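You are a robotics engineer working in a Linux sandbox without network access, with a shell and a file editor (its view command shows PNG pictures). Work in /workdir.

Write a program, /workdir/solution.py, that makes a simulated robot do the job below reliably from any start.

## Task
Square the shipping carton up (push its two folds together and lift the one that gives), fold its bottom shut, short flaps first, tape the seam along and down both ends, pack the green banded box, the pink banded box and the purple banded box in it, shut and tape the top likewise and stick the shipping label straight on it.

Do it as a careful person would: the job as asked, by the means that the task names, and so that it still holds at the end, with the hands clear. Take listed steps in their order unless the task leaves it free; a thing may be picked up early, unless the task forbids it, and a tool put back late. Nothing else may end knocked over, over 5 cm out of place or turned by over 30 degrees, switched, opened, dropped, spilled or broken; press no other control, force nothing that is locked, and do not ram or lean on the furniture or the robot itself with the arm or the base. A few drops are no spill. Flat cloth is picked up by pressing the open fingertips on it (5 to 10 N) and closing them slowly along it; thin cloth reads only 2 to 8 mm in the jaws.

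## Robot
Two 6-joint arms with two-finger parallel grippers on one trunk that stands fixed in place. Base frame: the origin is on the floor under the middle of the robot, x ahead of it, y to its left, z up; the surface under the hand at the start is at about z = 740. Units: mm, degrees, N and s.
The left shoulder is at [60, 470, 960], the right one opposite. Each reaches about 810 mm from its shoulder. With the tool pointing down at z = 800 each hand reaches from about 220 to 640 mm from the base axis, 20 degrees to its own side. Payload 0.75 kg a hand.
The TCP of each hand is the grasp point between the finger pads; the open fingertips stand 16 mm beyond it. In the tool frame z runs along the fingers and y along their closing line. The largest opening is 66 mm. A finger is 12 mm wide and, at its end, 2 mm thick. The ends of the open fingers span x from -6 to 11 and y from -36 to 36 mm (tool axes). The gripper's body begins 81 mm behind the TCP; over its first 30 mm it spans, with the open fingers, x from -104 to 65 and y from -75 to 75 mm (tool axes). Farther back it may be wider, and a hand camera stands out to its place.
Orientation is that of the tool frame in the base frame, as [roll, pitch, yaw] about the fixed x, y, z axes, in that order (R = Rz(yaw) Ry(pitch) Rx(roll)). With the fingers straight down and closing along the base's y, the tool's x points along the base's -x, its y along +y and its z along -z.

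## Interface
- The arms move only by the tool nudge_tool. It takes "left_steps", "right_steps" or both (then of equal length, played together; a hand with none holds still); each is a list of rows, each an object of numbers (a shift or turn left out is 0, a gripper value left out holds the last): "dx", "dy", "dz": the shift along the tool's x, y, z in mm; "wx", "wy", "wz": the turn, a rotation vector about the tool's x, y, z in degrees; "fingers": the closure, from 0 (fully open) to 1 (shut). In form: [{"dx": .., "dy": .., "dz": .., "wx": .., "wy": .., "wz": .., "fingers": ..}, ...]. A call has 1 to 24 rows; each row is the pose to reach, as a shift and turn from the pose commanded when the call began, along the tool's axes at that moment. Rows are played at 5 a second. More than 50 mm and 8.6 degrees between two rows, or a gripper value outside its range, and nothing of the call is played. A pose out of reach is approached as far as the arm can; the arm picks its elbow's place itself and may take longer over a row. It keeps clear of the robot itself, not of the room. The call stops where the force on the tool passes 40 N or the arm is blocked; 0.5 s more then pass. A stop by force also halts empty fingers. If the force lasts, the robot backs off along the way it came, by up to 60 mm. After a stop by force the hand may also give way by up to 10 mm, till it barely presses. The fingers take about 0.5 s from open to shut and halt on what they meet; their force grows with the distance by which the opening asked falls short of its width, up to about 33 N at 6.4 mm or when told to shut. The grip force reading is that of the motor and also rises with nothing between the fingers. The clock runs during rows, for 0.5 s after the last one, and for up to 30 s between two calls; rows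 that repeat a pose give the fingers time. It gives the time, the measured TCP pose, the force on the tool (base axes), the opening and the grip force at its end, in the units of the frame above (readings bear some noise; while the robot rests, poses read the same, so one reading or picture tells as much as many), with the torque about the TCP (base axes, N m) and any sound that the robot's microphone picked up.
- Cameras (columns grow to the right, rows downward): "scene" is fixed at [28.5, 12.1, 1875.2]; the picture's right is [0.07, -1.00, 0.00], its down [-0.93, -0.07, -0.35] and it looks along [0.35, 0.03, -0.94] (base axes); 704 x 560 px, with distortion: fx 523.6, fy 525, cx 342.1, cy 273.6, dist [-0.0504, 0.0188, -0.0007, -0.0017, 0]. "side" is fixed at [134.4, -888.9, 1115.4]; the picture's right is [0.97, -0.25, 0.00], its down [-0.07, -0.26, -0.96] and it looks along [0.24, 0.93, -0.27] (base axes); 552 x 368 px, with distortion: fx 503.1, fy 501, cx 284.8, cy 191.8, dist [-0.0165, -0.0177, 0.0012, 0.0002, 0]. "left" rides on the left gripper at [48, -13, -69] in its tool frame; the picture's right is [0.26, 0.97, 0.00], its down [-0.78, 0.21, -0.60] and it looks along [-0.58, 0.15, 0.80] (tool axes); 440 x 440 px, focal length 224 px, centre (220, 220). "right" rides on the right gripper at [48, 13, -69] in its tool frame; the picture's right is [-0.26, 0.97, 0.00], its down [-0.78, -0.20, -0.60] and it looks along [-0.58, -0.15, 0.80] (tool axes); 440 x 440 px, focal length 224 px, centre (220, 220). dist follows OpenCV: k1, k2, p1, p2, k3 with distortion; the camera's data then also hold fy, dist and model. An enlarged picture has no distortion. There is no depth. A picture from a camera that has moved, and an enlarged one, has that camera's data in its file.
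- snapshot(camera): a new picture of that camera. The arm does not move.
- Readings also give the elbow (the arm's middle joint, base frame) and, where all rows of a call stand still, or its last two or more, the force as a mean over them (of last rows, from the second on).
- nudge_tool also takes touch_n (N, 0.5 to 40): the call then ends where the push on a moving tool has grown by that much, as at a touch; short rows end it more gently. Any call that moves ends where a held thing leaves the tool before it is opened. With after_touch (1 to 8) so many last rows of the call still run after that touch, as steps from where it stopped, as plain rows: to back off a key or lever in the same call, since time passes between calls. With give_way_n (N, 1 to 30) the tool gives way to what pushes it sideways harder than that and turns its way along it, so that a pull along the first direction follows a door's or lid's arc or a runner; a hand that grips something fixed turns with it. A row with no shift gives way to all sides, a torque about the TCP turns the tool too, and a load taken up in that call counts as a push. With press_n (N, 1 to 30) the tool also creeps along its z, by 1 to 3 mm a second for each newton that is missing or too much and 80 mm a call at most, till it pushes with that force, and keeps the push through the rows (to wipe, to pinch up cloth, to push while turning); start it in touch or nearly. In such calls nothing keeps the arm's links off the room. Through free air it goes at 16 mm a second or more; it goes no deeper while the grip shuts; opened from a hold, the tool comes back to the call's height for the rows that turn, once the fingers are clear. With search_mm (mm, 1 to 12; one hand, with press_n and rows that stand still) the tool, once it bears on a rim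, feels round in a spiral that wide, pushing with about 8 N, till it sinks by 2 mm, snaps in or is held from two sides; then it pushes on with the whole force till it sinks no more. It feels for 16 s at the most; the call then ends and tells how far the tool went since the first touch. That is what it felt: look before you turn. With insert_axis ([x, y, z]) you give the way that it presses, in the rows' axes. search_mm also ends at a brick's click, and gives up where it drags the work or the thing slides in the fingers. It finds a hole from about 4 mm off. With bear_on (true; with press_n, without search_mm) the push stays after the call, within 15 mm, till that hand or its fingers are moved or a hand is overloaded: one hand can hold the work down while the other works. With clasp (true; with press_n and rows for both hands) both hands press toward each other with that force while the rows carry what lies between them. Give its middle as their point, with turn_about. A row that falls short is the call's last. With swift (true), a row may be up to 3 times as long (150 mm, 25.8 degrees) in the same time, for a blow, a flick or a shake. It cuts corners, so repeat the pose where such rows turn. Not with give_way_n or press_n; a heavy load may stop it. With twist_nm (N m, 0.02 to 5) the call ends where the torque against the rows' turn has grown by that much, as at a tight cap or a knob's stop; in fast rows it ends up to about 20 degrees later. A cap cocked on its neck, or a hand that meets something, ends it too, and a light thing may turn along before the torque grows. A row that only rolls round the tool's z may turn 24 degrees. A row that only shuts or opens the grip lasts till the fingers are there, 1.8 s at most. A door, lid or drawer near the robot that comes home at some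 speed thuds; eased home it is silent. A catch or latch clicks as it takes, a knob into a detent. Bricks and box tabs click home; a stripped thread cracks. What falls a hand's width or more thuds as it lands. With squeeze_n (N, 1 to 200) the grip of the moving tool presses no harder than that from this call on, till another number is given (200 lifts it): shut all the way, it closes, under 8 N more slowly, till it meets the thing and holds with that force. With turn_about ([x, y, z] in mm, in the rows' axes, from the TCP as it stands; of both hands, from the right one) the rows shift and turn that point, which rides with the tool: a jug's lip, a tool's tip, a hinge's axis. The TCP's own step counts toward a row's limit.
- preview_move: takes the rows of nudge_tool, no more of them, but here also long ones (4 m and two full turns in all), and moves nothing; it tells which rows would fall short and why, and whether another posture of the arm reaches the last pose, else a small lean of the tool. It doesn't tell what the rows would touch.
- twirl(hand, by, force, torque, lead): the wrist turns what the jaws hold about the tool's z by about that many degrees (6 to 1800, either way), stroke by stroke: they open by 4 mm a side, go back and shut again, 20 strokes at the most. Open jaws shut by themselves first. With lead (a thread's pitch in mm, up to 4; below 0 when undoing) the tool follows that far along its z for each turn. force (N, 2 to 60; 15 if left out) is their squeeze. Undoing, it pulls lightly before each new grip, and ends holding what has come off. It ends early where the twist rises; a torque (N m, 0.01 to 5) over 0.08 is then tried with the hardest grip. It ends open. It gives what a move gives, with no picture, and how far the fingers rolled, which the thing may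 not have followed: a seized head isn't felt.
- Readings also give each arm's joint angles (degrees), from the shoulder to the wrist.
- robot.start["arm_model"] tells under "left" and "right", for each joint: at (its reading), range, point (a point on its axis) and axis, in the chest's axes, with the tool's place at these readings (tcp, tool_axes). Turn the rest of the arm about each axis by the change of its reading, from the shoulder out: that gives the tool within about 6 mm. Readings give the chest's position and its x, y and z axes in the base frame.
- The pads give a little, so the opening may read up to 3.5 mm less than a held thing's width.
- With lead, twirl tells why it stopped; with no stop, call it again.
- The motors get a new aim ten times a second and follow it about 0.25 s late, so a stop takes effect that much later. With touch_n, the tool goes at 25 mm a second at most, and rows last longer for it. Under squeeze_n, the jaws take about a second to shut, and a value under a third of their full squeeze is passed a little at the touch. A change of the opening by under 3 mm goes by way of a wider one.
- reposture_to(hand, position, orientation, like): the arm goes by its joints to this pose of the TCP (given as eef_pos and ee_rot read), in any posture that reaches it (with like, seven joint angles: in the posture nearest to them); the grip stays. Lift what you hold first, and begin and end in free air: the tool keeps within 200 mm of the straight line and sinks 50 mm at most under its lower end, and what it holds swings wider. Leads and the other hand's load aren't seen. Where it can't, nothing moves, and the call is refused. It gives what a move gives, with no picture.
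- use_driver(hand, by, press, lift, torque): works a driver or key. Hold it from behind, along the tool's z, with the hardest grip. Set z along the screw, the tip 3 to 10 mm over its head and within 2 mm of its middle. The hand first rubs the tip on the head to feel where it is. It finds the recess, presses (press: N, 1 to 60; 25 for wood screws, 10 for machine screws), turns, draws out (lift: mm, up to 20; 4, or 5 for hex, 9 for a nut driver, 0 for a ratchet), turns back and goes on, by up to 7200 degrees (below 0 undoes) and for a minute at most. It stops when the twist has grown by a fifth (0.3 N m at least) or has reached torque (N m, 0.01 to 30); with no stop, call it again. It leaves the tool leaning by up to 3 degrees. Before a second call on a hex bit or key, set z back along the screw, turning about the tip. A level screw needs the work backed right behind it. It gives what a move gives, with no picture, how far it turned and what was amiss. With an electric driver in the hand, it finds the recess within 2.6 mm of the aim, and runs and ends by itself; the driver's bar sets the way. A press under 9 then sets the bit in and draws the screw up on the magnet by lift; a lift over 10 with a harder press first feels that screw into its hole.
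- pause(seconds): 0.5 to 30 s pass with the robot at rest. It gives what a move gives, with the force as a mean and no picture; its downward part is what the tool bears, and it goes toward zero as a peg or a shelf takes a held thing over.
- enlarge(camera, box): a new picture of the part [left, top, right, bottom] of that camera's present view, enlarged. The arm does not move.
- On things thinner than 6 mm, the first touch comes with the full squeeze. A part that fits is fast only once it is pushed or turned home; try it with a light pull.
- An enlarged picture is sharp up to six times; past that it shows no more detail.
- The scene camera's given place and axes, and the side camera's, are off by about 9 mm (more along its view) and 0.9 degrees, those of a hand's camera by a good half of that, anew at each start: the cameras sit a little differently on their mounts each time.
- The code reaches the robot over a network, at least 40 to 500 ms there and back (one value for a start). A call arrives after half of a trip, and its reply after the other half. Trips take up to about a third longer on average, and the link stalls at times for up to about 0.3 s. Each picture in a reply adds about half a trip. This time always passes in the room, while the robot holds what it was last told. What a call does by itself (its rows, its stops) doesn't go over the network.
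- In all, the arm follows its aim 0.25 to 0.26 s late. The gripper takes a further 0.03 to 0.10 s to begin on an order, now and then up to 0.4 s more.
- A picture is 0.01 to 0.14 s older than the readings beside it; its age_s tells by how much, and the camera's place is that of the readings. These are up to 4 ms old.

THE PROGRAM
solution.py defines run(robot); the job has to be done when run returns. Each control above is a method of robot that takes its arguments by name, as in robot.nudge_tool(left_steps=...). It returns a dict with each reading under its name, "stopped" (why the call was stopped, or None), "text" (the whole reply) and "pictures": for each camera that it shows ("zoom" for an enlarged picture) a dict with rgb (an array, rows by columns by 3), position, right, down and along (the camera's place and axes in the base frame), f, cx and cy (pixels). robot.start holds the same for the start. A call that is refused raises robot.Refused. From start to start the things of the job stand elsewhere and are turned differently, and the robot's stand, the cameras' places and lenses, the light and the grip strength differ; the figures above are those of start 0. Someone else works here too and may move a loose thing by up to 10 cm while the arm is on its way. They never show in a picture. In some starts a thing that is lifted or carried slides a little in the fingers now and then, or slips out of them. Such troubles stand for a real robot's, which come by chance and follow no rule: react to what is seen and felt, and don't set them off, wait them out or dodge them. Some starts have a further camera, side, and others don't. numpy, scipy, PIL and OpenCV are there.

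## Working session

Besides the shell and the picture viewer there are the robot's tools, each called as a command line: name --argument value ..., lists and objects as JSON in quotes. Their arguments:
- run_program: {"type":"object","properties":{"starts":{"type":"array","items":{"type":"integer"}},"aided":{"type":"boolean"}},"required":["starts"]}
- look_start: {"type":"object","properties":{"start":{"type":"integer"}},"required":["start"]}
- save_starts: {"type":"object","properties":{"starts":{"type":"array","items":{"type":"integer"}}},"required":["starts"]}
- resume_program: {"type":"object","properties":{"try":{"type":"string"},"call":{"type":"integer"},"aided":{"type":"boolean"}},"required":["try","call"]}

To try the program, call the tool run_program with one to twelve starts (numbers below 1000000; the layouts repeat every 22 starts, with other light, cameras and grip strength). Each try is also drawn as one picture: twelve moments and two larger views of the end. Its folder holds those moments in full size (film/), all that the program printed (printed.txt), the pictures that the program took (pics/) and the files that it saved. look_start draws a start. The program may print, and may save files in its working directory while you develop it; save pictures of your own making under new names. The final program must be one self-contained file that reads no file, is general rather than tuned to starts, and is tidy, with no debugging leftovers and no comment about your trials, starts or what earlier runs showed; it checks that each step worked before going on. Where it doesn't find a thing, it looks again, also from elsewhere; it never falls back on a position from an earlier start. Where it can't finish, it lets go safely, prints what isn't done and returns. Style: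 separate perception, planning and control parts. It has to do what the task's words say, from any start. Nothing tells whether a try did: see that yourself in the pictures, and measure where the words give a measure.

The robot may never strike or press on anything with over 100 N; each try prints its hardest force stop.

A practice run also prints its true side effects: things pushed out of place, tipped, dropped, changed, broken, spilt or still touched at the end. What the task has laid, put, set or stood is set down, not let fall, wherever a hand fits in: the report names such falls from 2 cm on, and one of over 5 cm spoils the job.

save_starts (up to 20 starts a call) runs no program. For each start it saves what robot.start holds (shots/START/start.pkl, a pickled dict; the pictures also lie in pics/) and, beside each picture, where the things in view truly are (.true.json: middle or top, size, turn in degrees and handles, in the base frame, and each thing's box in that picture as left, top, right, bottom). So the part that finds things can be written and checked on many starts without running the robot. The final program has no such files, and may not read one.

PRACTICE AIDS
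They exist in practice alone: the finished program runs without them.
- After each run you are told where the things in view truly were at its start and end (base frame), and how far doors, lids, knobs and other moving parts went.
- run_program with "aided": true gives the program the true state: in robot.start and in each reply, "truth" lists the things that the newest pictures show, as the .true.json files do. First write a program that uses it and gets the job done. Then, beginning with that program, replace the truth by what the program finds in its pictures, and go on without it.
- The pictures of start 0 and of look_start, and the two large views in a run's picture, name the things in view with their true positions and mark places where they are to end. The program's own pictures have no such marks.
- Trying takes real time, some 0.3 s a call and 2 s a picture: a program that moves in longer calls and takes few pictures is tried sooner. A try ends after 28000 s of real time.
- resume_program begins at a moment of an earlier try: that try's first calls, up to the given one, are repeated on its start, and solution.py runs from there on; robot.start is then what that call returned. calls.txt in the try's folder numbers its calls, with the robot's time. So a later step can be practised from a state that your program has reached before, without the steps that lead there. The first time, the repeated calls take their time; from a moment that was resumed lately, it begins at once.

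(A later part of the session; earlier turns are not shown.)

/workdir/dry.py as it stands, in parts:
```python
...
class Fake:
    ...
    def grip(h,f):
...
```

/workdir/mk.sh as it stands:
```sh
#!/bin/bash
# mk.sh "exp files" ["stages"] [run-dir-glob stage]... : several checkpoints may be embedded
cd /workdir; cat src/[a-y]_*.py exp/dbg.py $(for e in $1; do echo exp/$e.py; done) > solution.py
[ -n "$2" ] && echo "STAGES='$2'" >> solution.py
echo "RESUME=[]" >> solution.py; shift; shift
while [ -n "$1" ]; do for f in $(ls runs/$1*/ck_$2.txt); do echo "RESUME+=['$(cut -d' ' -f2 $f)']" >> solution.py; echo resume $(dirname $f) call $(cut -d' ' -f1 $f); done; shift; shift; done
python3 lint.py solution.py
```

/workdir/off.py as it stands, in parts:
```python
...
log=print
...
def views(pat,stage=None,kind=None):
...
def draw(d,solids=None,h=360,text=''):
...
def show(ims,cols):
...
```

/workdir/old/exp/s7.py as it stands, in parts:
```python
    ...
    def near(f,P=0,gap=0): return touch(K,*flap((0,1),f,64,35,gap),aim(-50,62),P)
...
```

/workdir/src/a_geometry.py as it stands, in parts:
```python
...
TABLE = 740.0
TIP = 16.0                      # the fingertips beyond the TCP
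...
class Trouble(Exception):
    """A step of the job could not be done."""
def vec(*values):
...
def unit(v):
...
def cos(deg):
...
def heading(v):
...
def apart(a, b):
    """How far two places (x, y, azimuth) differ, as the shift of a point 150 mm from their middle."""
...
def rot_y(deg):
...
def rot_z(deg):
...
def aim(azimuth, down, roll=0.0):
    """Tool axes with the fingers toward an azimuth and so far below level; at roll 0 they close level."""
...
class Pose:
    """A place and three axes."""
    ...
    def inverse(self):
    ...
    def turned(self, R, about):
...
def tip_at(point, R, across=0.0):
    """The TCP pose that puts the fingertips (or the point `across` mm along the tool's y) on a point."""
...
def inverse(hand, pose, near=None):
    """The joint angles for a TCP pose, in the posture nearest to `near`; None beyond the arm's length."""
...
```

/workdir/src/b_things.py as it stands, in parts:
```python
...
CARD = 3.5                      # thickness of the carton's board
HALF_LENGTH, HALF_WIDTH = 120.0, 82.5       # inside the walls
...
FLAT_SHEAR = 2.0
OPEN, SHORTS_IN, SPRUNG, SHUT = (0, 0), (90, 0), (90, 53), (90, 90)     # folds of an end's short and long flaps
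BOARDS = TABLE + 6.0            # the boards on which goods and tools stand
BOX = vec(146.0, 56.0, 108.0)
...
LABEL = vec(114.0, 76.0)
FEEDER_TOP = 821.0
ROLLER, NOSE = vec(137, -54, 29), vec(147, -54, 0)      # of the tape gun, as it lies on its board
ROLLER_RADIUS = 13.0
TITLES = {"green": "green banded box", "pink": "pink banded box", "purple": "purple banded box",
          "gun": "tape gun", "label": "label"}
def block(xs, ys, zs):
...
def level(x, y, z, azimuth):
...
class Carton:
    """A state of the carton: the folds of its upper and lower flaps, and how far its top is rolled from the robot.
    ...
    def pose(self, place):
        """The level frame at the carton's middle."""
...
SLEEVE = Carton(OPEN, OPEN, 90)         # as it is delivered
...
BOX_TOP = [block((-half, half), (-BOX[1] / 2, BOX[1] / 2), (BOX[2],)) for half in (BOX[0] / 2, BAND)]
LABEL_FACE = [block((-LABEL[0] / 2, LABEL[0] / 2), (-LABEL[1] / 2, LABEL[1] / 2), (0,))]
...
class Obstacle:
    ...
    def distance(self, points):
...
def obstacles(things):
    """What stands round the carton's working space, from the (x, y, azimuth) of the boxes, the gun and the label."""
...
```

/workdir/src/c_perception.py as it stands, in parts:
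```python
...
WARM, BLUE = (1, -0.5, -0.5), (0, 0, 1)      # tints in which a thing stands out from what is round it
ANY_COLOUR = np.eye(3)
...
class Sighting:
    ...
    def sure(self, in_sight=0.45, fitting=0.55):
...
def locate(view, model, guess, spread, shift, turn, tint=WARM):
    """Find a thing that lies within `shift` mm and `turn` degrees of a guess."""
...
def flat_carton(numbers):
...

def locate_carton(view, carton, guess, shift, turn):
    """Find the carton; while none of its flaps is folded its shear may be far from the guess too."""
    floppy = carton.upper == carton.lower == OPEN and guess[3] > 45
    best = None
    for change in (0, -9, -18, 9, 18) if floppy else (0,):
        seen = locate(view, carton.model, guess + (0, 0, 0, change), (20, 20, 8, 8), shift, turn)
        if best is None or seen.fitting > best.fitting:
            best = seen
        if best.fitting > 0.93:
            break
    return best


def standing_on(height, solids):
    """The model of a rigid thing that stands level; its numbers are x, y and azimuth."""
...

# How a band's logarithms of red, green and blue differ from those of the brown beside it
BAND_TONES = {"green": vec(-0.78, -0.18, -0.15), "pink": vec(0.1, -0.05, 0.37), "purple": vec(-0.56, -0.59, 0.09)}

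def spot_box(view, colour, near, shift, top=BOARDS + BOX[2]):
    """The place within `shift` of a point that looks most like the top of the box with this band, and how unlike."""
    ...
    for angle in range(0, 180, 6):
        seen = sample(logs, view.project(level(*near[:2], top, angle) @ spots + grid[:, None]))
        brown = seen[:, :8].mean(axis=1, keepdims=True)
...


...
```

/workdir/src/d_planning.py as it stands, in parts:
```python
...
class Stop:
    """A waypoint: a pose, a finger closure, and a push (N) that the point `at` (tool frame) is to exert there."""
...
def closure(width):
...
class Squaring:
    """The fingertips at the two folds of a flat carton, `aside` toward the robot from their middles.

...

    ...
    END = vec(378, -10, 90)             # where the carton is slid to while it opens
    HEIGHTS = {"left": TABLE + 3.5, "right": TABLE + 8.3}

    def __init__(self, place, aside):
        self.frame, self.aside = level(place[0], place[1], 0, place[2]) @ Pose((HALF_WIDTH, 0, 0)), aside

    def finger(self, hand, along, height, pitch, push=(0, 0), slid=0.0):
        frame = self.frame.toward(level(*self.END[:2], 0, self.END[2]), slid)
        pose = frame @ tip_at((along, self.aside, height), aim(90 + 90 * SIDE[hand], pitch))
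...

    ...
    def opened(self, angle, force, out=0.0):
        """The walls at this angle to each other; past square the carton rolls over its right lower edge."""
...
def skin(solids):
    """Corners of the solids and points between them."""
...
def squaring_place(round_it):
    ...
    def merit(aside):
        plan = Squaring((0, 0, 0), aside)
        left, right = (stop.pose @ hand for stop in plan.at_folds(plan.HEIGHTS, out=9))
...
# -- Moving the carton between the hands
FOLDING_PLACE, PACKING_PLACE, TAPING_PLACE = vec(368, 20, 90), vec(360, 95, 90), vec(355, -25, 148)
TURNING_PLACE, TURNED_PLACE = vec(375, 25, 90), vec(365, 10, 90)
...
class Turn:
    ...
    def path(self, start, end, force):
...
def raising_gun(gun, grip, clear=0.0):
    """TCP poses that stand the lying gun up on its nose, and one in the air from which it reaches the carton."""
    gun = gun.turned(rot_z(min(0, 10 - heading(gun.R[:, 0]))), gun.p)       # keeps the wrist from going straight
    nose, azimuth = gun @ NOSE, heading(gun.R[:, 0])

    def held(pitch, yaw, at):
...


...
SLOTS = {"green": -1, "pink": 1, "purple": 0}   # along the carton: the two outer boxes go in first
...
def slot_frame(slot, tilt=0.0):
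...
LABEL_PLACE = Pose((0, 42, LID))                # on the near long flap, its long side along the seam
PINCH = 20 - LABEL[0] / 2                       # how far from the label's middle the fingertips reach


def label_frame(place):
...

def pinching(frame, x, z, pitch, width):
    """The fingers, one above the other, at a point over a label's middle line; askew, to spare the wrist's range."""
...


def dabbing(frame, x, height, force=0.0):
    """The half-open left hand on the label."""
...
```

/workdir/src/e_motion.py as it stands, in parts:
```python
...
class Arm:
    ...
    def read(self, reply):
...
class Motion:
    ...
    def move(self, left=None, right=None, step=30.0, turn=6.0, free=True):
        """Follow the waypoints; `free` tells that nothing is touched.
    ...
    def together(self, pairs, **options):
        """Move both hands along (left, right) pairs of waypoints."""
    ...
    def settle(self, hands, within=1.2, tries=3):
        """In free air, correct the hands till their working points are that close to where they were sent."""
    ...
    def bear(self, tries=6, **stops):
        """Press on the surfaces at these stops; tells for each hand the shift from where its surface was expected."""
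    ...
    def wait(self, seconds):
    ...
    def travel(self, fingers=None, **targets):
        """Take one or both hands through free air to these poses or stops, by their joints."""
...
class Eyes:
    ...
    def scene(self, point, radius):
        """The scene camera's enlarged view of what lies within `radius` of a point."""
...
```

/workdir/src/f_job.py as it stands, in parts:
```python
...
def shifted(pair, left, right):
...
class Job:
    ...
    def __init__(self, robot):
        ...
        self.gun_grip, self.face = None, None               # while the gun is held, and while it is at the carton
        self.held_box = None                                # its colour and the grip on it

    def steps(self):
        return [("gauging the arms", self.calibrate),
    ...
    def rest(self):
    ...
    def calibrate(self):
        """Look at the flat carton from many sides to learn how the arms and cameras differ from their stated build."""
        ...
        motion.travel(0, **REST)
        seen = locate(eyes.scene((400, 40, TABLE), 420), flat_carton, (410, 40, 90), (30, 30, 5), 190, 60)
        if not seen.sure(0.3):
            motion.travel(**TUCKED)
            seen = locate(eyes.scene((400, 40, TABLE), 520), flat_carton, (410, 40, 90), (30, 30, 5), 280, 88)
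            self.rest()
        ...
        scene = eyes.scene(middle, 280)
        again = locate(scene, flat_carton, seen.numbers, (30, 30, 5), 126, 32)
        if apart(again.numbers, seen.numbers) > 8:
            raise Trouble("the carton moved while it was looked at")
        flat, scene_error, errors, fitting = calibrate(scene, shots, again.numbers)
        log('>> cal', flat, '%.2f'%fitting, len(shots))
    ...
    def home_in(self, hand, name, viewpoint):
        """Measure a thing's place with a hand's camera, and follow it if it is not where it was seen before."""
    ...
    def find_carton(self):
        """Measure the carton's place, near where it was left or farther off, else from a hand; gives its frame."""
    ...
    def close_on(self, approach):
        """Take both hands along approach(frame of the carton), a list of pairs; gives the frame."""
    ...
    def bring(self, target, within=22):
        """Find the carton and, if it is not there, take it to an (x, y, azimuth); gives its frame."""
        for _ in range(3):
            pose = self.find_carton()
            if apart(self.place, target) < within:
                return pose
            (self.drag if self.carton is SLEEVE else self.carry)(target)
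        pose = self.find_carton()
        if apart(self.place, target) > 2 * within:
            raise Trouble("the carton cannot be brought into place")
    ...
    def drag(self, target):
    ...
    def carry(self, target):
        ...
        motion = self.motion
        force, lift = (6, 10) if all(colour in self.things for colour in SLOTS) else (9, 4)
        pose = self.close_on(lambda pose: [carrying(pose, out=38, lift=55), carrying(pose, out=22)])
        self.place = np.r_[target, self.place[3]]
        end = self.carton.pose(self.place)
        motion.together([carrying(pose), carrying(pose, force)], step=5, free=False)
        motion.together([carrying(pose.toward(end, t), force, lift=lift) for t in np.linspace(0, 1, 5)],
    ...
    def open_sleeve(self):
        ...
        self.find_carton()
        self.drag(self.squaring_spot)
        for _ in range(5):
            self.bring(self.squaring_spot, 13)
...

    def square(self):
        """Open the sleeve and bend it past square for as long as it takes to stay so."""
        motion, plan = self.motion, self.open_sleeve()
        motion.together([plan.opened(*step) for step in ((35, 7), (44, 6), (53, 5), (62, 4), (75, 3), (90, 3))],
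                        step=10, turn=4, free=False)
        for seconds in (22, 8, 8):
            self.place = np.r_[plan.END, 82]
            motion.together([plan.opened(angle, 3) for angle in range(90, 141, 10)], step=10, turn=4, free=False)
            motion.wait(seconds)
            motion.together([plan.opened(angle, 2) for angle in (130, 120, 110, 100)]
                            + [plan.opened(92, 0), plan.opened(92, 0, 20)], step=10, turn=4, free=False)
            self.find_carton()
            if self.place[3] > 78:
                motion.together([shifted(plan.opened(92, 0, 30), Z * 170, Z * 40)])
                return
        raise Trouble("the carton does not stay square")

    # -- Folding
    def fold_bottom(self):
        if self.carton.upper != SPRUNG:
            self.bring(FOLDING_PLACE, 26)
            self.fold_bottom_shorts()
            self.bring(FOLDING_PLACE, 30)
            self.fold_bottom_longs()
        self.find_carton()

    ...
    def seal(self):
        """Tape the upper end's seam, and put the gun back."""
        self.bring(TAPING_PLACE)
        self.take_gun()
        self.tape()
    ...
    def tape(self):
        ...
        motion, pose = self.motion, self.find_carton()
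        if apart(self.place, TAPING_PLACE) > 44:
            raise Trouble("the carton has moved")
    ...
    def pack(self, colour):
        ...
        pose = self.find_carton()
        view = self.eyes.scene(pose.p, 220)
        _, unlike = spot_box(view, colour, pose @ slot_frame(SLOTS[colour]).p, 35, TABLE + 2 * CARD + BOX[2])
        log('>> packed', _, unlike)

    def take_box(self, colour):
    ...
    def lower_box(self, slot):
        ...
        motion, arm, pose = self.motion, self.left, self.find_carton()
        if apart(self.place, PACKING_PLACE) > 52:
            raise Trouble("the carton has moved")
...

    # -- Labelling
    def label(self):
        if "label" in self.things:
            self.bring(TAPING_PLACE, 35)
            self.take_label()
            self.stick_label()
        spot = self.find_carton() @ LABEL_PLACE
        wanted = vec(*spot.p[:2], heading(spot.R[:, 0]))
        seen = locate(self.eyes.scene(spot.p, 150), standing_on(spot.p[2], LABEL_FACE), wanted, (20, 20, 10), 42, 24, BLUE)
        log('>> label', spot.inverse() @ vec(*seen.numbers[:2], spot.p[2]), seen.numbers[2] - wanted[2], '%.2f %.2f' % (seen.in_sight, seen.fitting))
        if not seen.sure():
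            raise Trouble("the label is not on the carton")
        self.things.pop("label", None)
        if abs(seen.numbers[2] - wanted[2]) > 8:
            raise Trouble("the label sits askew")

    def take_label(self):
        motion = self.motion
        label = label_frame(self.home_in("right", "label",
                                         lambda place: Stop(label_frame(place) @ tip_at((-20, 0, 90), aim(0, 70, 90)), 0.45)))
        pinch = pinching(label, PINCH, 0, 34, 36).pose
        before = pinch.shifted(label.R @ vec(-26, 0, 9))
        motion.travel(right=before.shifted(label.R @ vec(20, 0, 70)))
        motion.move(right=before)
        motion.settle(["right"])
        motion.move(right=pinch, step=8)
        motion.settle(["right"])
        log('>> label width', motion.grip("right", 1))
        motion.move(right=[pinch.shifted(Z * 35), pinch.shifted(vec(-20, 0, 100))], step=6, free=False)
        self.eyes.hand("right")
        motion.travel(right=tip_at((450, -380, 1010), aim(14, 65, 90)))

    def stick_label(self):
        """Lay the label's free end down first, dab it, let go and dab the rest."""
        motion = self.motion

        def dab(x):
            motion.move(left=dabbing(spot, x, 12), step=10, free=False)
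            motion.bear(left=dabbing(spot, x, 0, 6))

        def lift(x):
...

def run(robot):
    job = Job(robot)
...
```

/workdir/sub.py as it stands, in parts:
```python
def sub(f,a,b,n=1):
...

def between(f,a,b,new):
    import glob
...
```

View /workdir/tmp/v.png

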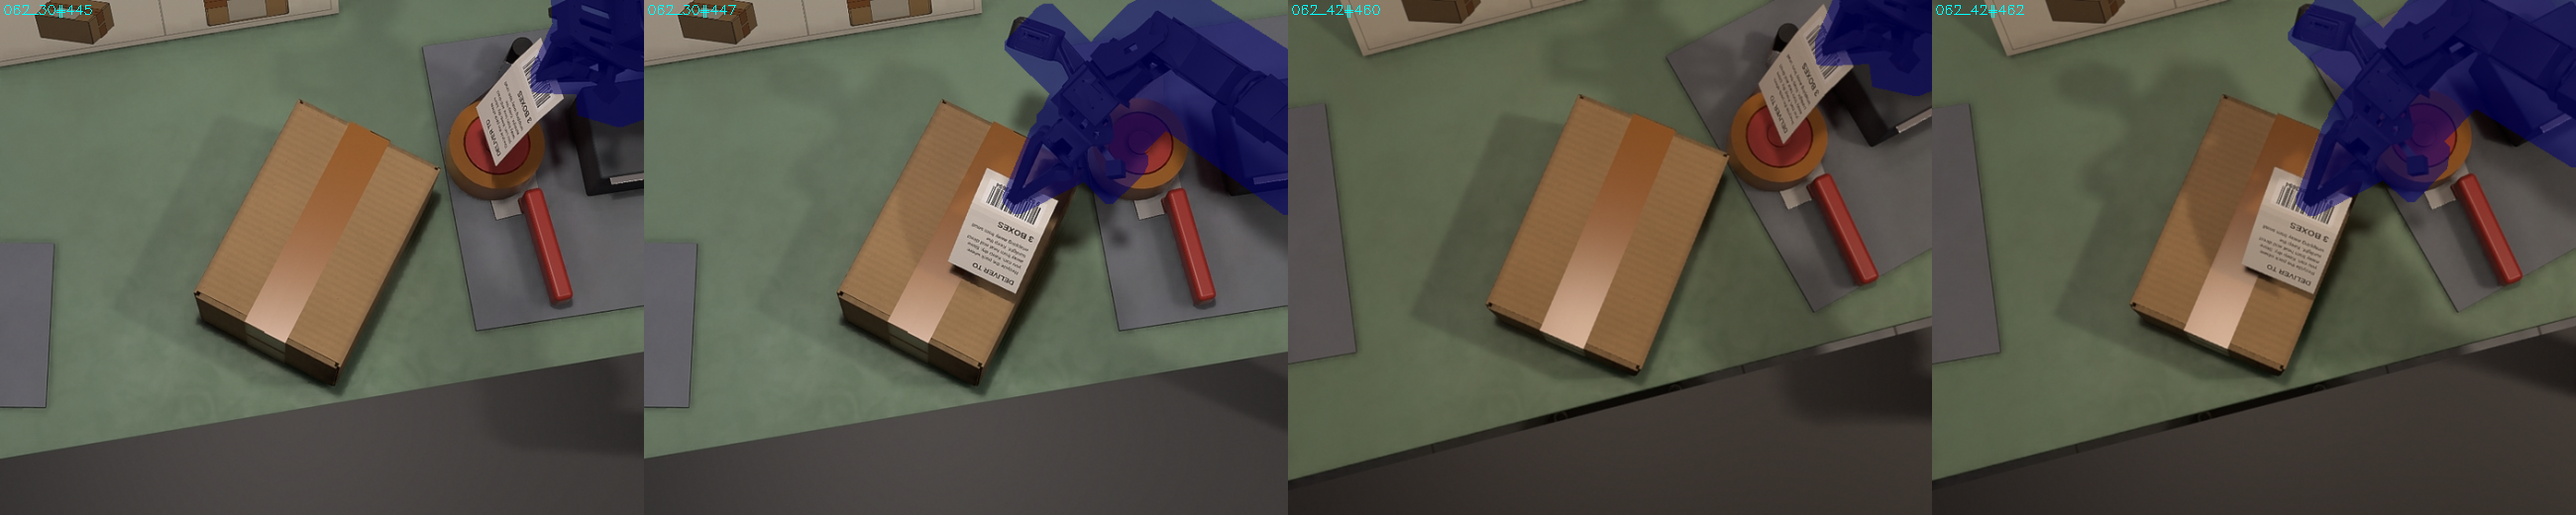

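```bash
cd /workdir && cat > tmp/e1.py <<'EOF'
from sub import *
# 1 flat carton with unknown camera distance
sub('c','''def locate_carton(view''','''def locate_flat(view, guess, shift, turn):
    """Find the flat carton with a camera that is not calibrated yet: a fourth number tells how much nearer it seems."""
    toward = unit(view.camera.p - vec(*guess[:2], TABLE))
    return locate(view, lambda x: flat_carton(x[:3]) + toward * x[3], (*guess[:3], 0), (30, 30, 5, 20), shift, turn)


def locate_carton(view''')
sub('f','locate(eyes.scene((400, 40, TABLE), 420), flat_carton, (410, 40, 90), (30, 30, 5), 190, 60)','locate_flat(eyes.scene((400, 40, TABLE), 420), (410, 40, 90), 190, 60)')
sub('f','locate(eyes.scene((400, 40, TABLE), 520), flat_carton, (410, 40, 90), (30, 30, 5), 280, 88)','locate_flat(eyes.scene((400, 40, TABLE), 520), (410, 40, 90), 280, 88)')
sub('f','locate(scene, flat_carton, seen.numbers, (30, 30, 5), 126, 32)','locate_flat(scene, seen.numbers, 126, 32)')
sub('f','calibrate(scene, shots, again.numbers)','calibrate(scene, shots, again.numbers[:3])')
# 2 carry
sub('f','''        force, lift = (6, 10) if all(colour in self.things for colour in SLOTS) else (9, 4)
''','''        force, lift, creep = (6, 10, 0.02) if all(colour in self.things for colour in SLOTS) else (9, 4, 0.09)
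''')
sub('f','''        self.place = np.r_[target, self.place[3]]
        end = self.carton.pose(self.place)
''','''        beyond = creep * (target[2] - self.place[2])        # it turns a little less than the hands do
        self.place = np.r_[target, self.place[3]]
        end = self.carton.pose(self.place) @ Pose(R=rot_z(beyond))
''')
sub('f','if apart(self.place, target) > 2 * within:','if apart(self.place, target) > within + 6:')
sub('f','''        self.bring(TAPING_PLACE)
''','''        self.bring(TAPING_PLACE, 13)
''')
sub('f','if apart(self.place, TAPING_PLACE) > 44:','if apart(self.place, TAPING_PLACE) > 22:')
sub('f','if apart(self.place, PACKING_PLACE) > 52:','if apart(self.place, PACKING_PLACE) > 36:')
sub('d','vec(355, -25, 148)','vec(355, -28, 147)')
# 3 label
sub('c','''# How a band's logarithms''','''def locate_held_label(view, frame):
    """Measure how the label hangs from the fingers, against the frame in which it should lie between them.

    The numbers tell how far it is off along and across, how far it is turned, and how far its free end droops.
    """
    def model(numbers):
        label = frame @ Pose(X * PINCH) @ level(*numbers[:2], 0, numbers[2]) @ Pose(X * -PINCH)
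        bend, sides = -LABEL[0] / 6, (-LABEL[1] / 2, LABEL[1] / 2)
        return [label @ block((-LABEL[0] / 2, bend), sides, (0,)),
                label @ Pose(X * bend, rot_y(numbers[3])) @ block((0, LABEL[0] / 2 - bend), sides, (0,))]
    return locate(view, model, (0, 0, 0, 15), (10, 10, 10, 4), 0, 24, BLUE)


# How a band's logarithms''')
sub('d','''PINCH = 20 - LABEL[0] / 2                       # how far from the label's middle the fingertips reach
''','')
sub('b','''FEEDER_TOP = 821.0
''','''PINCH = 20 - LABEL[0] / 2       # where along the label, from its middle, the fingertips hold it
FEEDER_TOP = 821.0
''')
EOF
PYTHONPATH=. python3 tmp/e1.py; cat > tmp/a.py <<'EOF'
exec(open('/workdir/off.py').read())
for d in views('062_start47')[:2]:
    s=locate_flat(d['view'],(410,40,90),190,60); print(s.numbers,s.in_sight,s.fitting)
ims=[]
for s in (30,42):
    D=views('062_start%d'%s,'label','scene')
    for d in D[2:3]:
        tool=Pose(*d['arms']['right'][3:5]); frame=tool@pinching(Pose(),PINCH,0,0,0).pose.inverse()
        ms=[]; _r=refine
        def refine(v,m,*a): ms.append(m); return _r(v,m,*a)
        x=locate_held_label(d['view'],frame); refine=_r; print(x.numbers,x.in_sight,x.fitting)
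        ims.append(draw(d,ms[0](x.numbers),700))
show(ims,4)
for s in range(22):
    exec(open('tmp/t5.py').read().split('\n',1)[1].split('def comp')[0]) if s==0 and not sys.path.insert(0,'/workdir') and not exec('from tr import *',globals()) else 0
    b,g,l=layout(s); O=obstacles(dict(gun=g,label=l)); C=Carton(SHUT,SHUT); P=skin(C.model(vec(*TAPING_PLACE,90))); 
    print(round(O[-2].distance(P)),round(min(o.distance(P) for o in O[:-2])),end=' | ')
EOF
python3 tmp/a.py
```

```text
[426.    6.7  81.6  16.1] 1.0 0.9971098265895953
[426.1   6.6  81.5  15.4] 0.9972144846796658 0.9888268156424581
[-0.6  0.5  0.1 14. ] 0.8833333333333333 1.0
[-1.2 -2.2  0.5 14.1] 0.8666666666666667 1.0
28 30 | 42 111 | 22 33 | 26 36 | 32 44 | 29 31 | 24 49 | 35 43 | 34 36 | 42 45 | 23 22 | 47 49 | 46 52 | 26 31 | 42 45 | 42 45 | 36 68 | 30 32 | 46 49 | 42 45 | 28 28 | 29 35 | 
```

View /workdir/tmp/v.png

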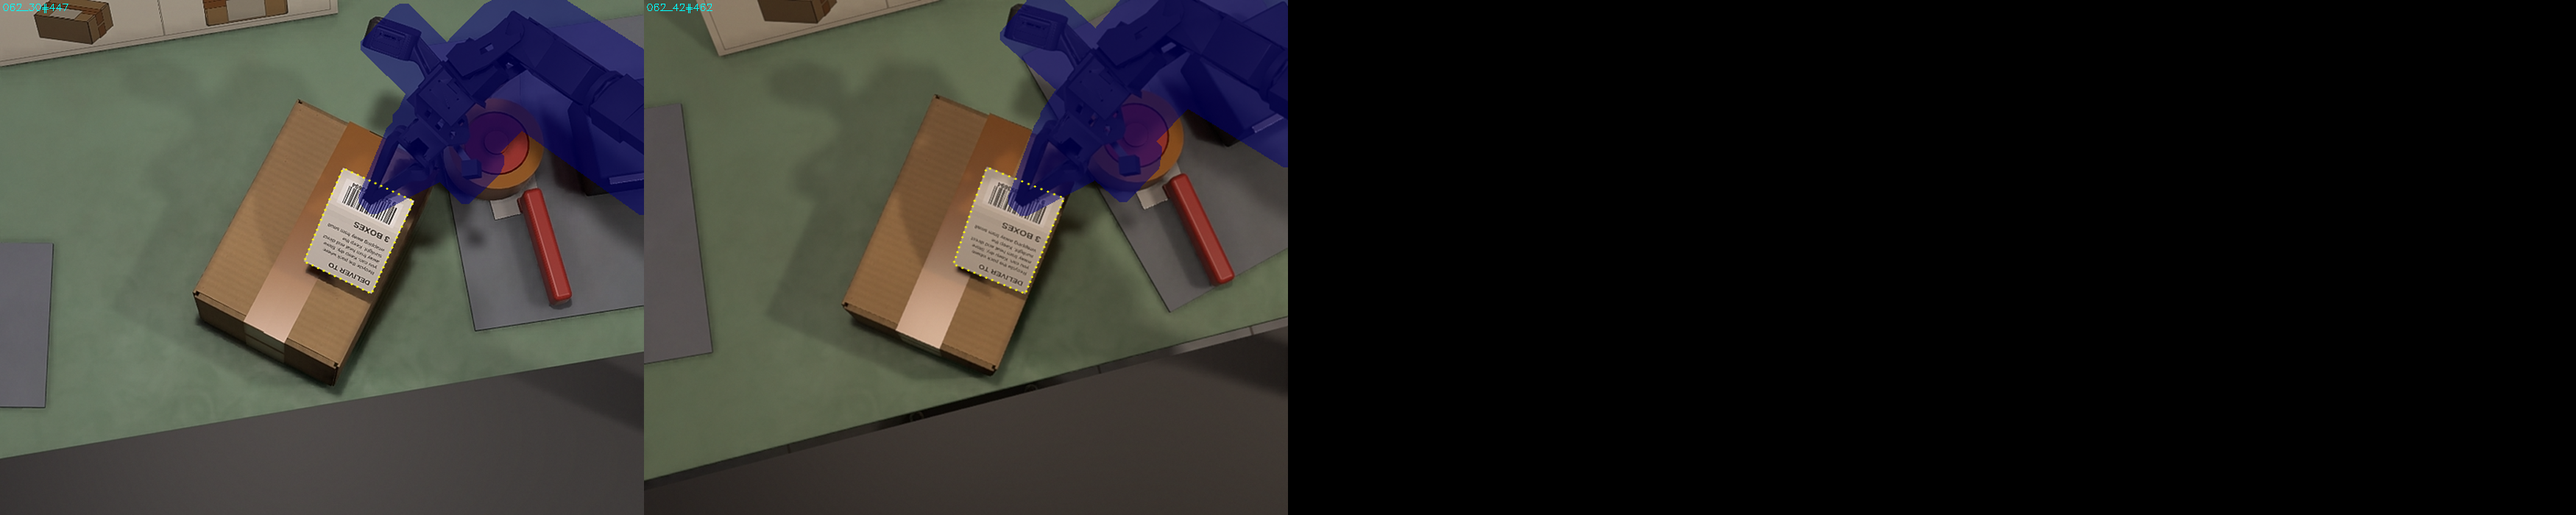

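```bash
cd /workdir && cat > tmp/e1.py <<'EOF'
from sub import *
between('d','def pinching(','def dabbing','''def pinching(frame, x, z, pitch, width, slide=(0, 0, 0)):
    """The fingers, one above the other, at a point over a label's middle line; askew, to spare the wrist's range.

    `slide` tells how far the label is off along and across in them, and how far it is turned.
    """
    R = aim(0, 0, 90) @ rot_y(-20)
    pinch = Pose((x, 0, z), rot_y(pitch)) @ level(*slide[:2], 0, slide[2]).inverse()
    return Stop(frame @ pinch @ Pose(-R @ vec(4.5, 0, TIP), R), closure(width))


''')
between('f','    # -- Labelling','def run(','''    # -- Labelling
    def label(self):
        if "label" in self.things:
            if not self.holds_label:
                self.bring(TAPING_PLACE, 35)
                self.take_label()
            self.stick_label()
        spot = self.find_carton() @ LABEL_PLACE
        wanted = vec(*spot.p[:2], heading(spot.R[:, 0]))
        seen = locate(self.eyes.scene(spot.p, 150), standing_on(spot.p[2], LABEL_FACE), wanted, (20, 20, 10), 42, 24, BLUE)
        log('>> label', spot.inverse() @ vec(*seen.numbers[:2], spot.p[2]), seen.numbers[2] - wanted[2], '%.2f %.2f' % (seen.in_sight, seen.fitting))
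        if not seen.sure():
            raise Trouble("the label is not on the carton")
        if abs(seen.numbers[2] - wanted[2]) > 5:
            raise Trouble("the label sits askew")

    def take_label(self):
        motion = self.motion
        label = label_frame(self.home_in("right", "label",
                                         lambda place: Stop(label_frame(place) @ tip_at((-20, 0, 90), aim(0, 70, 90)), 0.45)))
        pinch = pinching(label, PINCH, 0, 34, 36).pose
        before = pinch.shifted(label.R @ vec(-26, 0, 9))
        motion.travel(right=before.shifted(label.R @ vec(20, 0, 70)))
        motion.move(right=before)
        motion.settle(["right"])
        motion.move(right=pinch, step=8)
        motion.settle(["right"])
        motion.grip("right", 1)
        motion.move(right=[pinch.shifted(Z * 35), pinch.shifted(vec(-20, 0, 100))], step=6, free=False)
        self.holds_label = True
        motion.travel(right=tip_at((450, -380, 1010), aim(14, 65, 90)))

    def check_label(self):
        """Measure how the label sits in the fingers, unless the arm hides it."""
        frame = self.right.pose @ pinching(Pose(), PINCH, 0, 0, 0).pose.inverse()
        seen = locate_held_label(self.eyes.scene(frame.p, 130), frame)
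        log('>> label held', seen.numbers, '%.2f %.2f' % (seen.in_sight, seen.fitting))
        if seen.sure(0.4):
            return seen.numbers[:3]
        if seen.in_sight > 0.6:
            self.holds_label = False
            raise Trouble("the label is not in the fingers")
        return np.zeros(3)

    def stick_label(self):
        """Lay the label's free end down first, dab it, let go and dab the rest."""
        motion, slide = self.motion, np.zeros(3)

        def dab(x):
            motion.move(left=dabbing(spot, x, 12), step=10, free=False)
            motion.bear(left=dabbing(spot, x, 0, 6))

        def lift(x):
            motion.move(left=[dabbing(spot, x, 0), dabbing(spot, x, 12)], step=8, free=False)
        motion.move(right=tip_at((450, -250, 1000), aim(80, 55, 90)), turn=8)
        for height in (110, 85):
            spot = self.find_carton() @ LABEL_PLACE
            motion.move(right=pinching(spot, -9, height, 32, 0, slide), turn=8)
            slide = self.check_label()
        motion.move(right=pinching(spot, -9, 82, 32, 0, slide))
        motion.settle(["right"])
        motion.move(right=[pinching(spot, *stop, 0, slide) for stop in ((-8, 58, 32), (-19, 42, 30), (-31, 22, 27), (-36, 8, 25))],
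                    step=5, free=False)
        motion.travel(left=dabbing(spot, 44, 50))
        dab(44)
        lift(44)
        dab(11)
        del self.things["label"]
        motion.move(right=[pinching(spot, -36, 12, 25, 8, slide), pinching(spot, -36, 16, 25, 16, slide)], step=3, free=False)
        motion.move(right=pinching(spot, -89, 16, 25, 16, slide), step=4, free=False)
        motion.move(right=pinching(spot, -89, 30, 35, 16, slide).shifted(vec(0, -90, 70)))
        lift(11)
        for x in (-16, -44):
            dab(x)
            lift(x)
        motion.move(left=dabbing(spot, -44, 70))
        self.rest()


''')
sub('f','''        self.held_box = None                                # its colour and the grip on it
''','''        self.held_box = None                                # its colour and the grip on it
        self.holds_label = False
''')
# square, re-entrant
sub('d','''        self.frame, self.aside = level(place[0], place[1], 0, place[2]) @ Pose((HALF_WIDTH, 0, 0)), aside
''','''        self.frame = level(place[0], place[1], 0, place[2]) @ Pose(X * HALF_WIDTH * cos(place[3]))
        self.end = level(*self.END[:2], 0, self.END[2]) if place[3] < self.PARTED else self.frame
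        self.aside = aside
''')
sub('d','self.frame.toward(level(*self.END[:2], 0, self.END[2]), slid)','self.frame.toward(self.end, slid)')
sub('d','''    HEIGHTS = {"left": TABLE + 3.5''','''    PARTED, SQUARE = 25.0, 78.0         # shears from which the carton counts as open, and as square
    HEIGHTS = {"left": TABLE + 3.5''')
sub('d','Squaring((0, 0, 0), aside)','Squaring((0, 0, 0, FLAT_SHEAR), aside)')
between('f','    def square(self):','    # -- Folding','''    def square(self):
        """Open the sleeve and bend it past square for as long as it takes to stay so."""
        motion = self.motion
        self.find_carton()
        if self.place[3] > Squaring.SQUARE:
            return
        if self.place[3] < Squaring.PARTED:
            plan, start, seconds = self.open_sleeve(), 30, 22
        else:
            start, seconds = self.place[3], 14
            self.close_on(lambda _: [shifted(Squaring(self.place, 0).opened(start, 0, 20), Z * z, Z * z) for z in (130, 0)])
            plan = Squaring(self.place, 0)
        motion.together([plan.opened(*step) for step in ((35, 7), (44, 6), (53, 5), (62, 4), (75, 3), (90, 3)) if step[0] > start],
                        step=10, turn=4, free=False)
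        self.place = vec(*plan.end.p[:2], heading(plan.end.R[:, 0]), 82)
        motion.together([plan.opened(angle, 3) for angle in range(90, 141, 10)], step=10, turn=4, free=False)
        motion.wait(seconds)
        motion.together([plan.opened(angle, 2) for angle in (130, 120, 110, 100)]
                        + [plan.opened(92, 0), plan.opened(92, 0, 20)], step=10, turn=4, free=False)
        motion.together([shifted(plan.opened(92, 0, 30), Z * 170, Z * 40)])
        self.find_carton()
        if self.place[3] <= Squaring.SQUARE:
            raise Trouble("the carton does not stay square")

''')
sub('f','''        self.find_carton()
        self.drag(self.squaring_spot)
''','''        self.drag(self.squaring_spot)
''')
sub('c','''    """Find the carton; while none of its flaps is folded its shear may be far from the guess too."""
    floppy = carton.upper == carton.lower == OPEN and guess[3] > 45
    best = None
    for change in (0, -9, -18, 9, 18) if floppy else (0,):
        seen = locate(view, carton.model, guess + (0, 0, 0, change), (20, 20, 8, 8), shift, turn)
''','''    """Find the carton; while none of its flaps is folded its shear may be far from the guess too."""
    shears = [guess[3]]
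    if carton.upper == carton.lower == OPEN and guess[3] > 20:
        shears += [guess[3] + change for change in (-9, -18, 9, 18)]
    if carton is SLEEVE and shift > 50:
        shears += [FLAT_SHEAR, 20, 35, 50, 65]
    best = None
    for shear in shears:
        seen = locate(view, carton.model, (*guess[:3], shear), (20, 20, 8, 8), shift, turn)
''')
EOF
PYTHONPATH=. python3 tmp/e1.py; cat > tmp/a.py <<'EOF'
exec(open('/workdir/off.py').read())
for s in (30,42,54):
  for st in SLOTS:
    d=views('062_start%d'%s,st,'scene')[-1]; pose=Pose(d['args'][0],rot_z(89))
    print(s,st,['%.2f'%spot_box(d['view'],c,pose@slot_frame(SLOTS[c]).p,35,TABLE+2*CARD+BOX[2])[1] for c in SLOTS])
EOF
python3 tmp/a.py; grep -h "unlike\|spot" runs/062*/log.txt | cut -c3-70 | paste - - | tr -s ' '; grep -h "held\|down" runs/062_start{30,54}/log.txt | cut -c3-70 | paste - - - - - - -| tr -s ' '
```

```text
30 green ['0.07', '0.16', '0.29']
30 pink ['0.07', '0.13', '0.30']
30 purple ['0.07', '0.13', '0.14']
42 green ['0.07', '0.15', '0.28']
42 pink ['0.07', '0.08', '0.29']
42 purple ['0.07', '0.08', '0.07']
54 green ['0.07', '0.17', '0.27']
54 pink ['0.07', '0.05', '0.29']
54 purple ['0.06', '0.06', '0.06']
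 unlike green 0.02	 spot green [368.5 539.9 168.9] 1.00 0.98
 unlike pink 0.01	 spot pink [352.3 441. 170.7] 1.00 0.99
 unlike purple 0.02	 spot purple [336.1 341.9 172.8] 0.99 0.96
 spot gun [ 409.2 -256.6 4.6] 0.80 0.93	 spot label [ 406.7 -403.1 -0.4] 1.00 1.00
 unlike green 0.02	 spot green [566.4 355. 83.4] 1.00 0.91
 unlike pink 0.01	 spot pink [466.5 363.4 85.4] 1.00 0.97
 unlike purple 0.04	 spot purple [366.7 371.7 87.3] 1.00 0.91
 spot gun [ 398.8 -265.7 18.9] 0.96 0.97	 spot label [ 432.7 -408.3 13.8] 1.00 1.00
 unlike green 0.03	 spot green [585.4 506.8 110.7] 1.00 0.90
 unlike pink 0.01	 spot pink [492.6 467.8 112.9] 1.00 0.99
 unlike purple 0.01	 spot purple [399.9 428.3 114.8] 1.00 0.92
 spot gun [ 386.6 -257.1 18.5] 0.89 0.93	 spot label [ 418.8 -399.4 13.4] 1.00 1.00
 held [ 1. -0.2 1.4 4.7 0.2] 0.48 1.00	 held [ 0.1 -0.1 -0. -0.2 0.1] 0.48 0.96	 down 135 [ 1.1 0.1 -0. ]	 held [ 0.2 0.4 -0.3 -0.3 0.3] 0.46 0.91	 down 85 [1.5 1.1 0.7]	 held [-0.2 -0.2 0.2 0.4 0.1] 0.48 0.98	 down 12 [2.6 0.3 4.9]
 held [-0. -0.1 0. 0. 0. ] 0.48 0.98	 held [ 0.3 -0.1 -1.2 0.1 0.1] 0.44 0.98	 held [ 0.6 0. -0.1 -0.3 0. ] 0.43 0.91	 down 135 [2.4 1.1 0.8]	 held [ 0.1 -0.1 -0.1 0. -0.2] 0.43 1.00	 down 85 [ 2.2 2.5 -0.4]	 held [-0.1 -0. -0.2 0.2 -0.1] 0.43 0.95
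 down 12 [1.5 1.4 0.1]	 held [-0. 0. 0. 0. -0.1] 0.43 0.95	 held [-0.7 -0.3 -1.5 -0.8 -0.2] 0.45 0.87	 held [-0.3 -0. -0.3 0.8 0.1] 0.45 0.98	 down 135 [0.3 0.5 1.1]	 held [-0.2 0.1 0.2 0.2 0.1] 0.45 0.98	 down 85 [2.4 1.4 1.4]
 held [-0.1 -0. -0.1 0.2 0.2] 0.45 1.00	 down 12 [3.5 3. 1.1]	 held [ 0.1 -0. -0.1 -0.1 -0. ] 0.45 1.00	 held [-1.1 -0.2 -0.9 0.3 -0.2] 0.44 1.00	 held [-0. -0. 0.1 -0.2 0.1] 0.44 0.98	 down 135 [ 1.7 0.9 -0.8]	 held [-0.3 0.2 0.4 0.1 0.1] 0.44 1.00
 down 85 [ 0.7 1.3 -0. ]	 held [ 0. -0. -0.3 0.1 -0.1] 0.44 0.98	 down 12 [3.2 2.3 3.7]	 held [ 0.1 -0.1 -0.1 -0. -0.1] 0.44 0.98	 held [-0. -0. -0.5 -0.2 0.4] 0.43 0.91	 held [ 0.4 0.1 0.1 -0.1 0.2] 0.43 0.91	 down 135 [1.3 0.4 1.9]
 held [ 0.1 -0.1 -0.2 -0.1 -0.1] 0.43 0.91	 down 85 [1.8 1. 1. ]	 held [-1. -0.2 1.2 1.3 -0. ] 0.43 0.98	 down 12 [2.6 0.8 2. ]	 held [ 0.7 0.1 -1. -0.9 0.1] 0.43 0.93	 held [ 0.7 -0.2 0.3 2.2 -0.1] 0.45 0.96	 held [ 0.2 -0. -0.1 -0.3 -0.1] 0.45 0.98
 down 135 [1.5 1. 0.3]	 held [-0. -0. 0.1 0. -0. ] 0.45 0.96	 down 85 [1.8 1.5 0.3]	 held [-0.1 0. -0. 0.2 0.1] 0.45 1.00	 down 12 [ 2.5 2.3 -0. ]	 held [ 0. 0. -0. -0. -0.] 0.45 1.00	
```

```bash
cd /workdir && cat > tmp/a.py <<'EOF'
exec(open('/workdir/off.py').read())
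ims=[]
for s in (30,42,54):
  for st in SLOTS:
    d=views('062_start%d'%s,st,'scene')[-1]; pose=Pose(d['args'][0],rot_z(89)); o=[]; S=[]
    for c in SLOTS:
        f=pose@slot_frame(SLOTS[c]); m=standing_on(f.p[2],BOX_TOP); g,u=spot_box(d['view'],c,f.p,35,f.p[2]+BOX[2])
        x=refine(d['view'],m,g,(10,10,5),ANY_COLOUR,(6,4,3)); o.append('%.2f %.2f'%(u,x.fitting)); S+=m(x.numbers)[1:]
    print(s,st,o); ims.append(draw(d,S,300))
show(ims,6)
EOF
python3 tmp/a.py
```

```text
30 green ['0.07 0.79', '0.16 0.13', '0.29 0.19']
30 pink ['0.07 0.75', '0.13 0.89', '0.30 0.15']
30 purple ['0.07 0.77', '0.13 0.19', '0.14 0.88']
42 green ['0.07 0.98', '0.15 0.23', '0.28 0.08']
42 pink ['0.07 0.99', '0.08 0.93', '0.29 0.10']
42 purple ['0.07 0.99', '0.08 0.96', '0.07 0.89']
54 green ['0.07 0.99', '0.17 0.09', '0.27 0.11']
54 pink ['0.07 0.90', '0.05 1.00', '0.29 0.16']
54 purple ['0.06 0.90', '0.06 1.00', '0.06 0.87']
```

View /workdir/tmp/v.png

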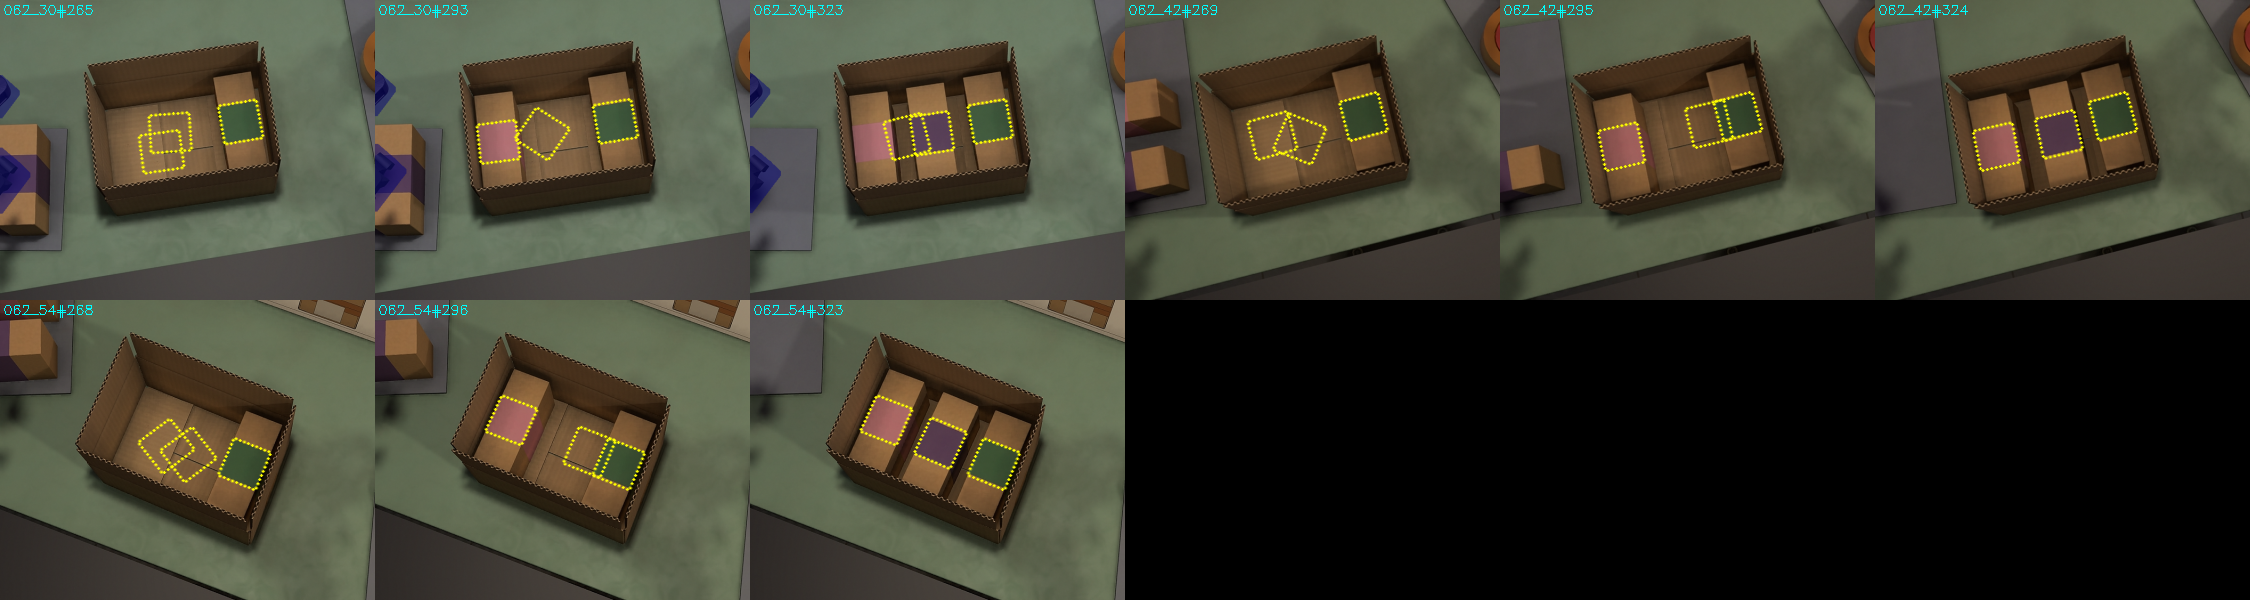

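```bash
cd /workdir && cat > tmp/e1.py <<'EOF'
from sub import *
sub('c','''def locate_held_label(''','''def locate_packed_box(view, frame):
    """Find the band of a box that should stand at this frame."""
    guess = vec(*frame.p[:2], heading(frame.R[:, 0]))
    return locate(view, standing_on(frame.p[2], BOX_TOP[1:]), guess, (10, 10, 3), 21, 4, ANY_COLOUR)


def locate_held_label(''')
sub('c','def spot_box(view, colour, near, shift, top=BOARDS + BOX[2]):','def spot_box(view, colour, near, shift):')
sub('c','level(*near[:2], top, angle)','level(*near[:2], BOARDS + BOX[2], angle)')
sub('f','''        view = self.eyes.scene(pose.p, 220)
        _, unlike = spot_box(view, colour, pose @ slot_frame(SLOTS[colour]).p, 35, TABLE + 2 * CARD + BOX[2])
        log('>> packed', _, unlike)
''','''        seen = locate_packed_box(self.eyes.scene(pose.p, 220), pose @ slot_frame(SLOTS[colour], 15))
        log('>> packed', pose.inverse() @ vec(*seen.numbers[:2], 0), '%.2f %.2f' % (seen.in_sight, seen.fitting))
        if not seen.sure(0.3, 0.45):
            raise Trouble("the %s does not stand in the carton" % TITLES[colour])
''')
EOF
PYTHONPATH=. python3 tmp/e1.py; cat > tmp/a.py <<'EOF'
exec(open('/workdir/off.py').read())
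for s in (30,42,54):
  for st in SLOTS:
    d=views('062_start%d'%s,st,'scene')[-1]; pose=Pose(d['args'][0],rot_z(89))
    print(s,st,['%.2f'%locate_packed_box(d['view'],pose@slot_frame(SLOTS[c],15)).fitting for c in SLOTS])
EOF
python3 tmp/a.py; sed -i 's/^spot_box=.*/locate_held_label=lambda *a:Sighting(np.zeros(4),1,1)/' dry.py; OMP_NUM_THREADS=1 python3 dry.py 3 10; ./mk.sh ""
```

```text
30 green ['0.50', '0.50', '0.42']
30 pink ['0.50', '0.75', '0.42']
30 purple ['0.50', '0.75', '0.75']
42 green ['0.72', '0.50', '0.50']
42 pink ['0.75', '0.75', '0.50']
42 purple ['0.75', '0.75', '0.75']
54 green ['0.78', '0.42', '0.50']
54 pink ['0.81', '0.75', '0.47']
54 purple ['0.75', '0.75', '0.47']
start r slack n1 4@3 | 
square l box n1 4@3 | open_sleeve: outcome = self.raise_fold(plan, wanted)
square r board n1 -1@3 | open_sleeve: outcome = self.raise_fold(plan, wanted)
square r carton n2 2@3 2@10 | square: motion.together([shifted(plan.opened(92, 0, 30), Z * 170, Z 
bottom l carton n2 5@3 5@10 | crease_longs: motion.together([shifted(clear, along * 150 + Z * 30, along 
bottom r carton n2 5@3 5@10 | crease_longs: motion.together([shifted(clear, along * 150 + Z * 30, along 
seal r plate n1 -5@10 | put_gun_back: motion.move(right=[pivot[0].shifted(Z * -2)] * 2, free=False
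seal r q5 n1 10@10 | take_gun: motion.move(right=(gun @ GUN_GRIP).shifted(Z * 50))
green l carton n2 -2@3 -2@10 | lower_box: motion.move(left=[back, back.shifted(Z * 120)], step=12)
pink l carton n2 -2@3 -2@10 | lower_box: motion.move(left=[back, back.shifted(Z * 120)], step=12)
purple l carton n2 -2@3 -2@10 | lower_box: motion.move(left=[back, back.shifted(Z * 120)], step=12)
top l carton n2 -1@3 -1@10 | crease_longs: motion.together([shifted(clear, along * 150 + Z * 30, along 
top r carton n2 -1@3 -1@10 | crease_longs: motion.together([shifted(clear, along * 150 + Z * 30, along 
seal2 gun-plate n2 6@3 6@10 | leave_seam: self.roll(off, rolling(pose, self.gun_grip, x, 120, np.inter
seal2 l q5 n2 13@3 13@10 | carry: motion.together([carrying(pose.toward(end, t), force, lift=l
seal2 r plate n1 -5@10 | put_gun_back: motion.move(right=[pivot[0].shifted(Z * -2)] * 2, free=False
seal2 r q5 n1 10@10 | take_gun: motion.move(right=(gun @ GUN_GRIP).shifted(Z * 50))
label r plate n2 4@3 4@10 | take_label: motion.move(right=before)
```

```bash
cd /workdir && cat > tmp/e1.py <<'EOF'
from sub import *
sub('c','standing_on(frame.p[2], BOX_TOP[1:]), guess, (10, 10, 3), 21, 4, ANY_COLOUR)','standing_on(frame.p[2], BOX_TOP), guess, (10, 10, 3), 21, 4, ANY_COLOUR)')
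sub('d','''       # keeps the wrist from going straight
''','''       # keeps the wrist from going straight
    gun = gun.shifted(X * max(0, 392 - gun.p[0]))                           # and the hand off the robot's plate
''')
EOF
PYTHONPATH=. python3 tmp/e1.py; cat > tmp/a.py <<'EOF'
exec(open('/workdir/off.py').read()); ims=[]
for s in (30,42,54):
  for st in SLOTS:
    d=views('062_start%d'%s,st,'scene')[-1]; pose=Pose(d['args'][0],rot_z(89)); F=[pose@slot_frame(SLOTS[c],15) for c in SLOTS]; R=[locate_packed_box(d['view'],f) for f in F]
    print(s,st,['%.2f'%r.fitting for r in R]); ims.append(draw(d,sum([standing_on(f.p[2],BOX_TOP)(r.numbers) for f,r in zip(F,R)],[]),400))
show(ims[2::3],3)
EOF
python3 tmp/a.py
```

```text
30 green ['0.77', '0.37', '0.44']
30 pink ['0.75', '0.89', '0.43']
30 purple ['0.76', '0.89', '0.88']
42 green ['0.94', '0.39', '0.44']
42 pink ['0.97', '0.93', '0.45']
42 purple ['1.00', '0.94', '0.89']
54 green ['0.99', '0.39', '0.44']
54 pink ['0.90', '1.00', '0.43']
54 purple ['0.90', '1.00', '0.88']
```

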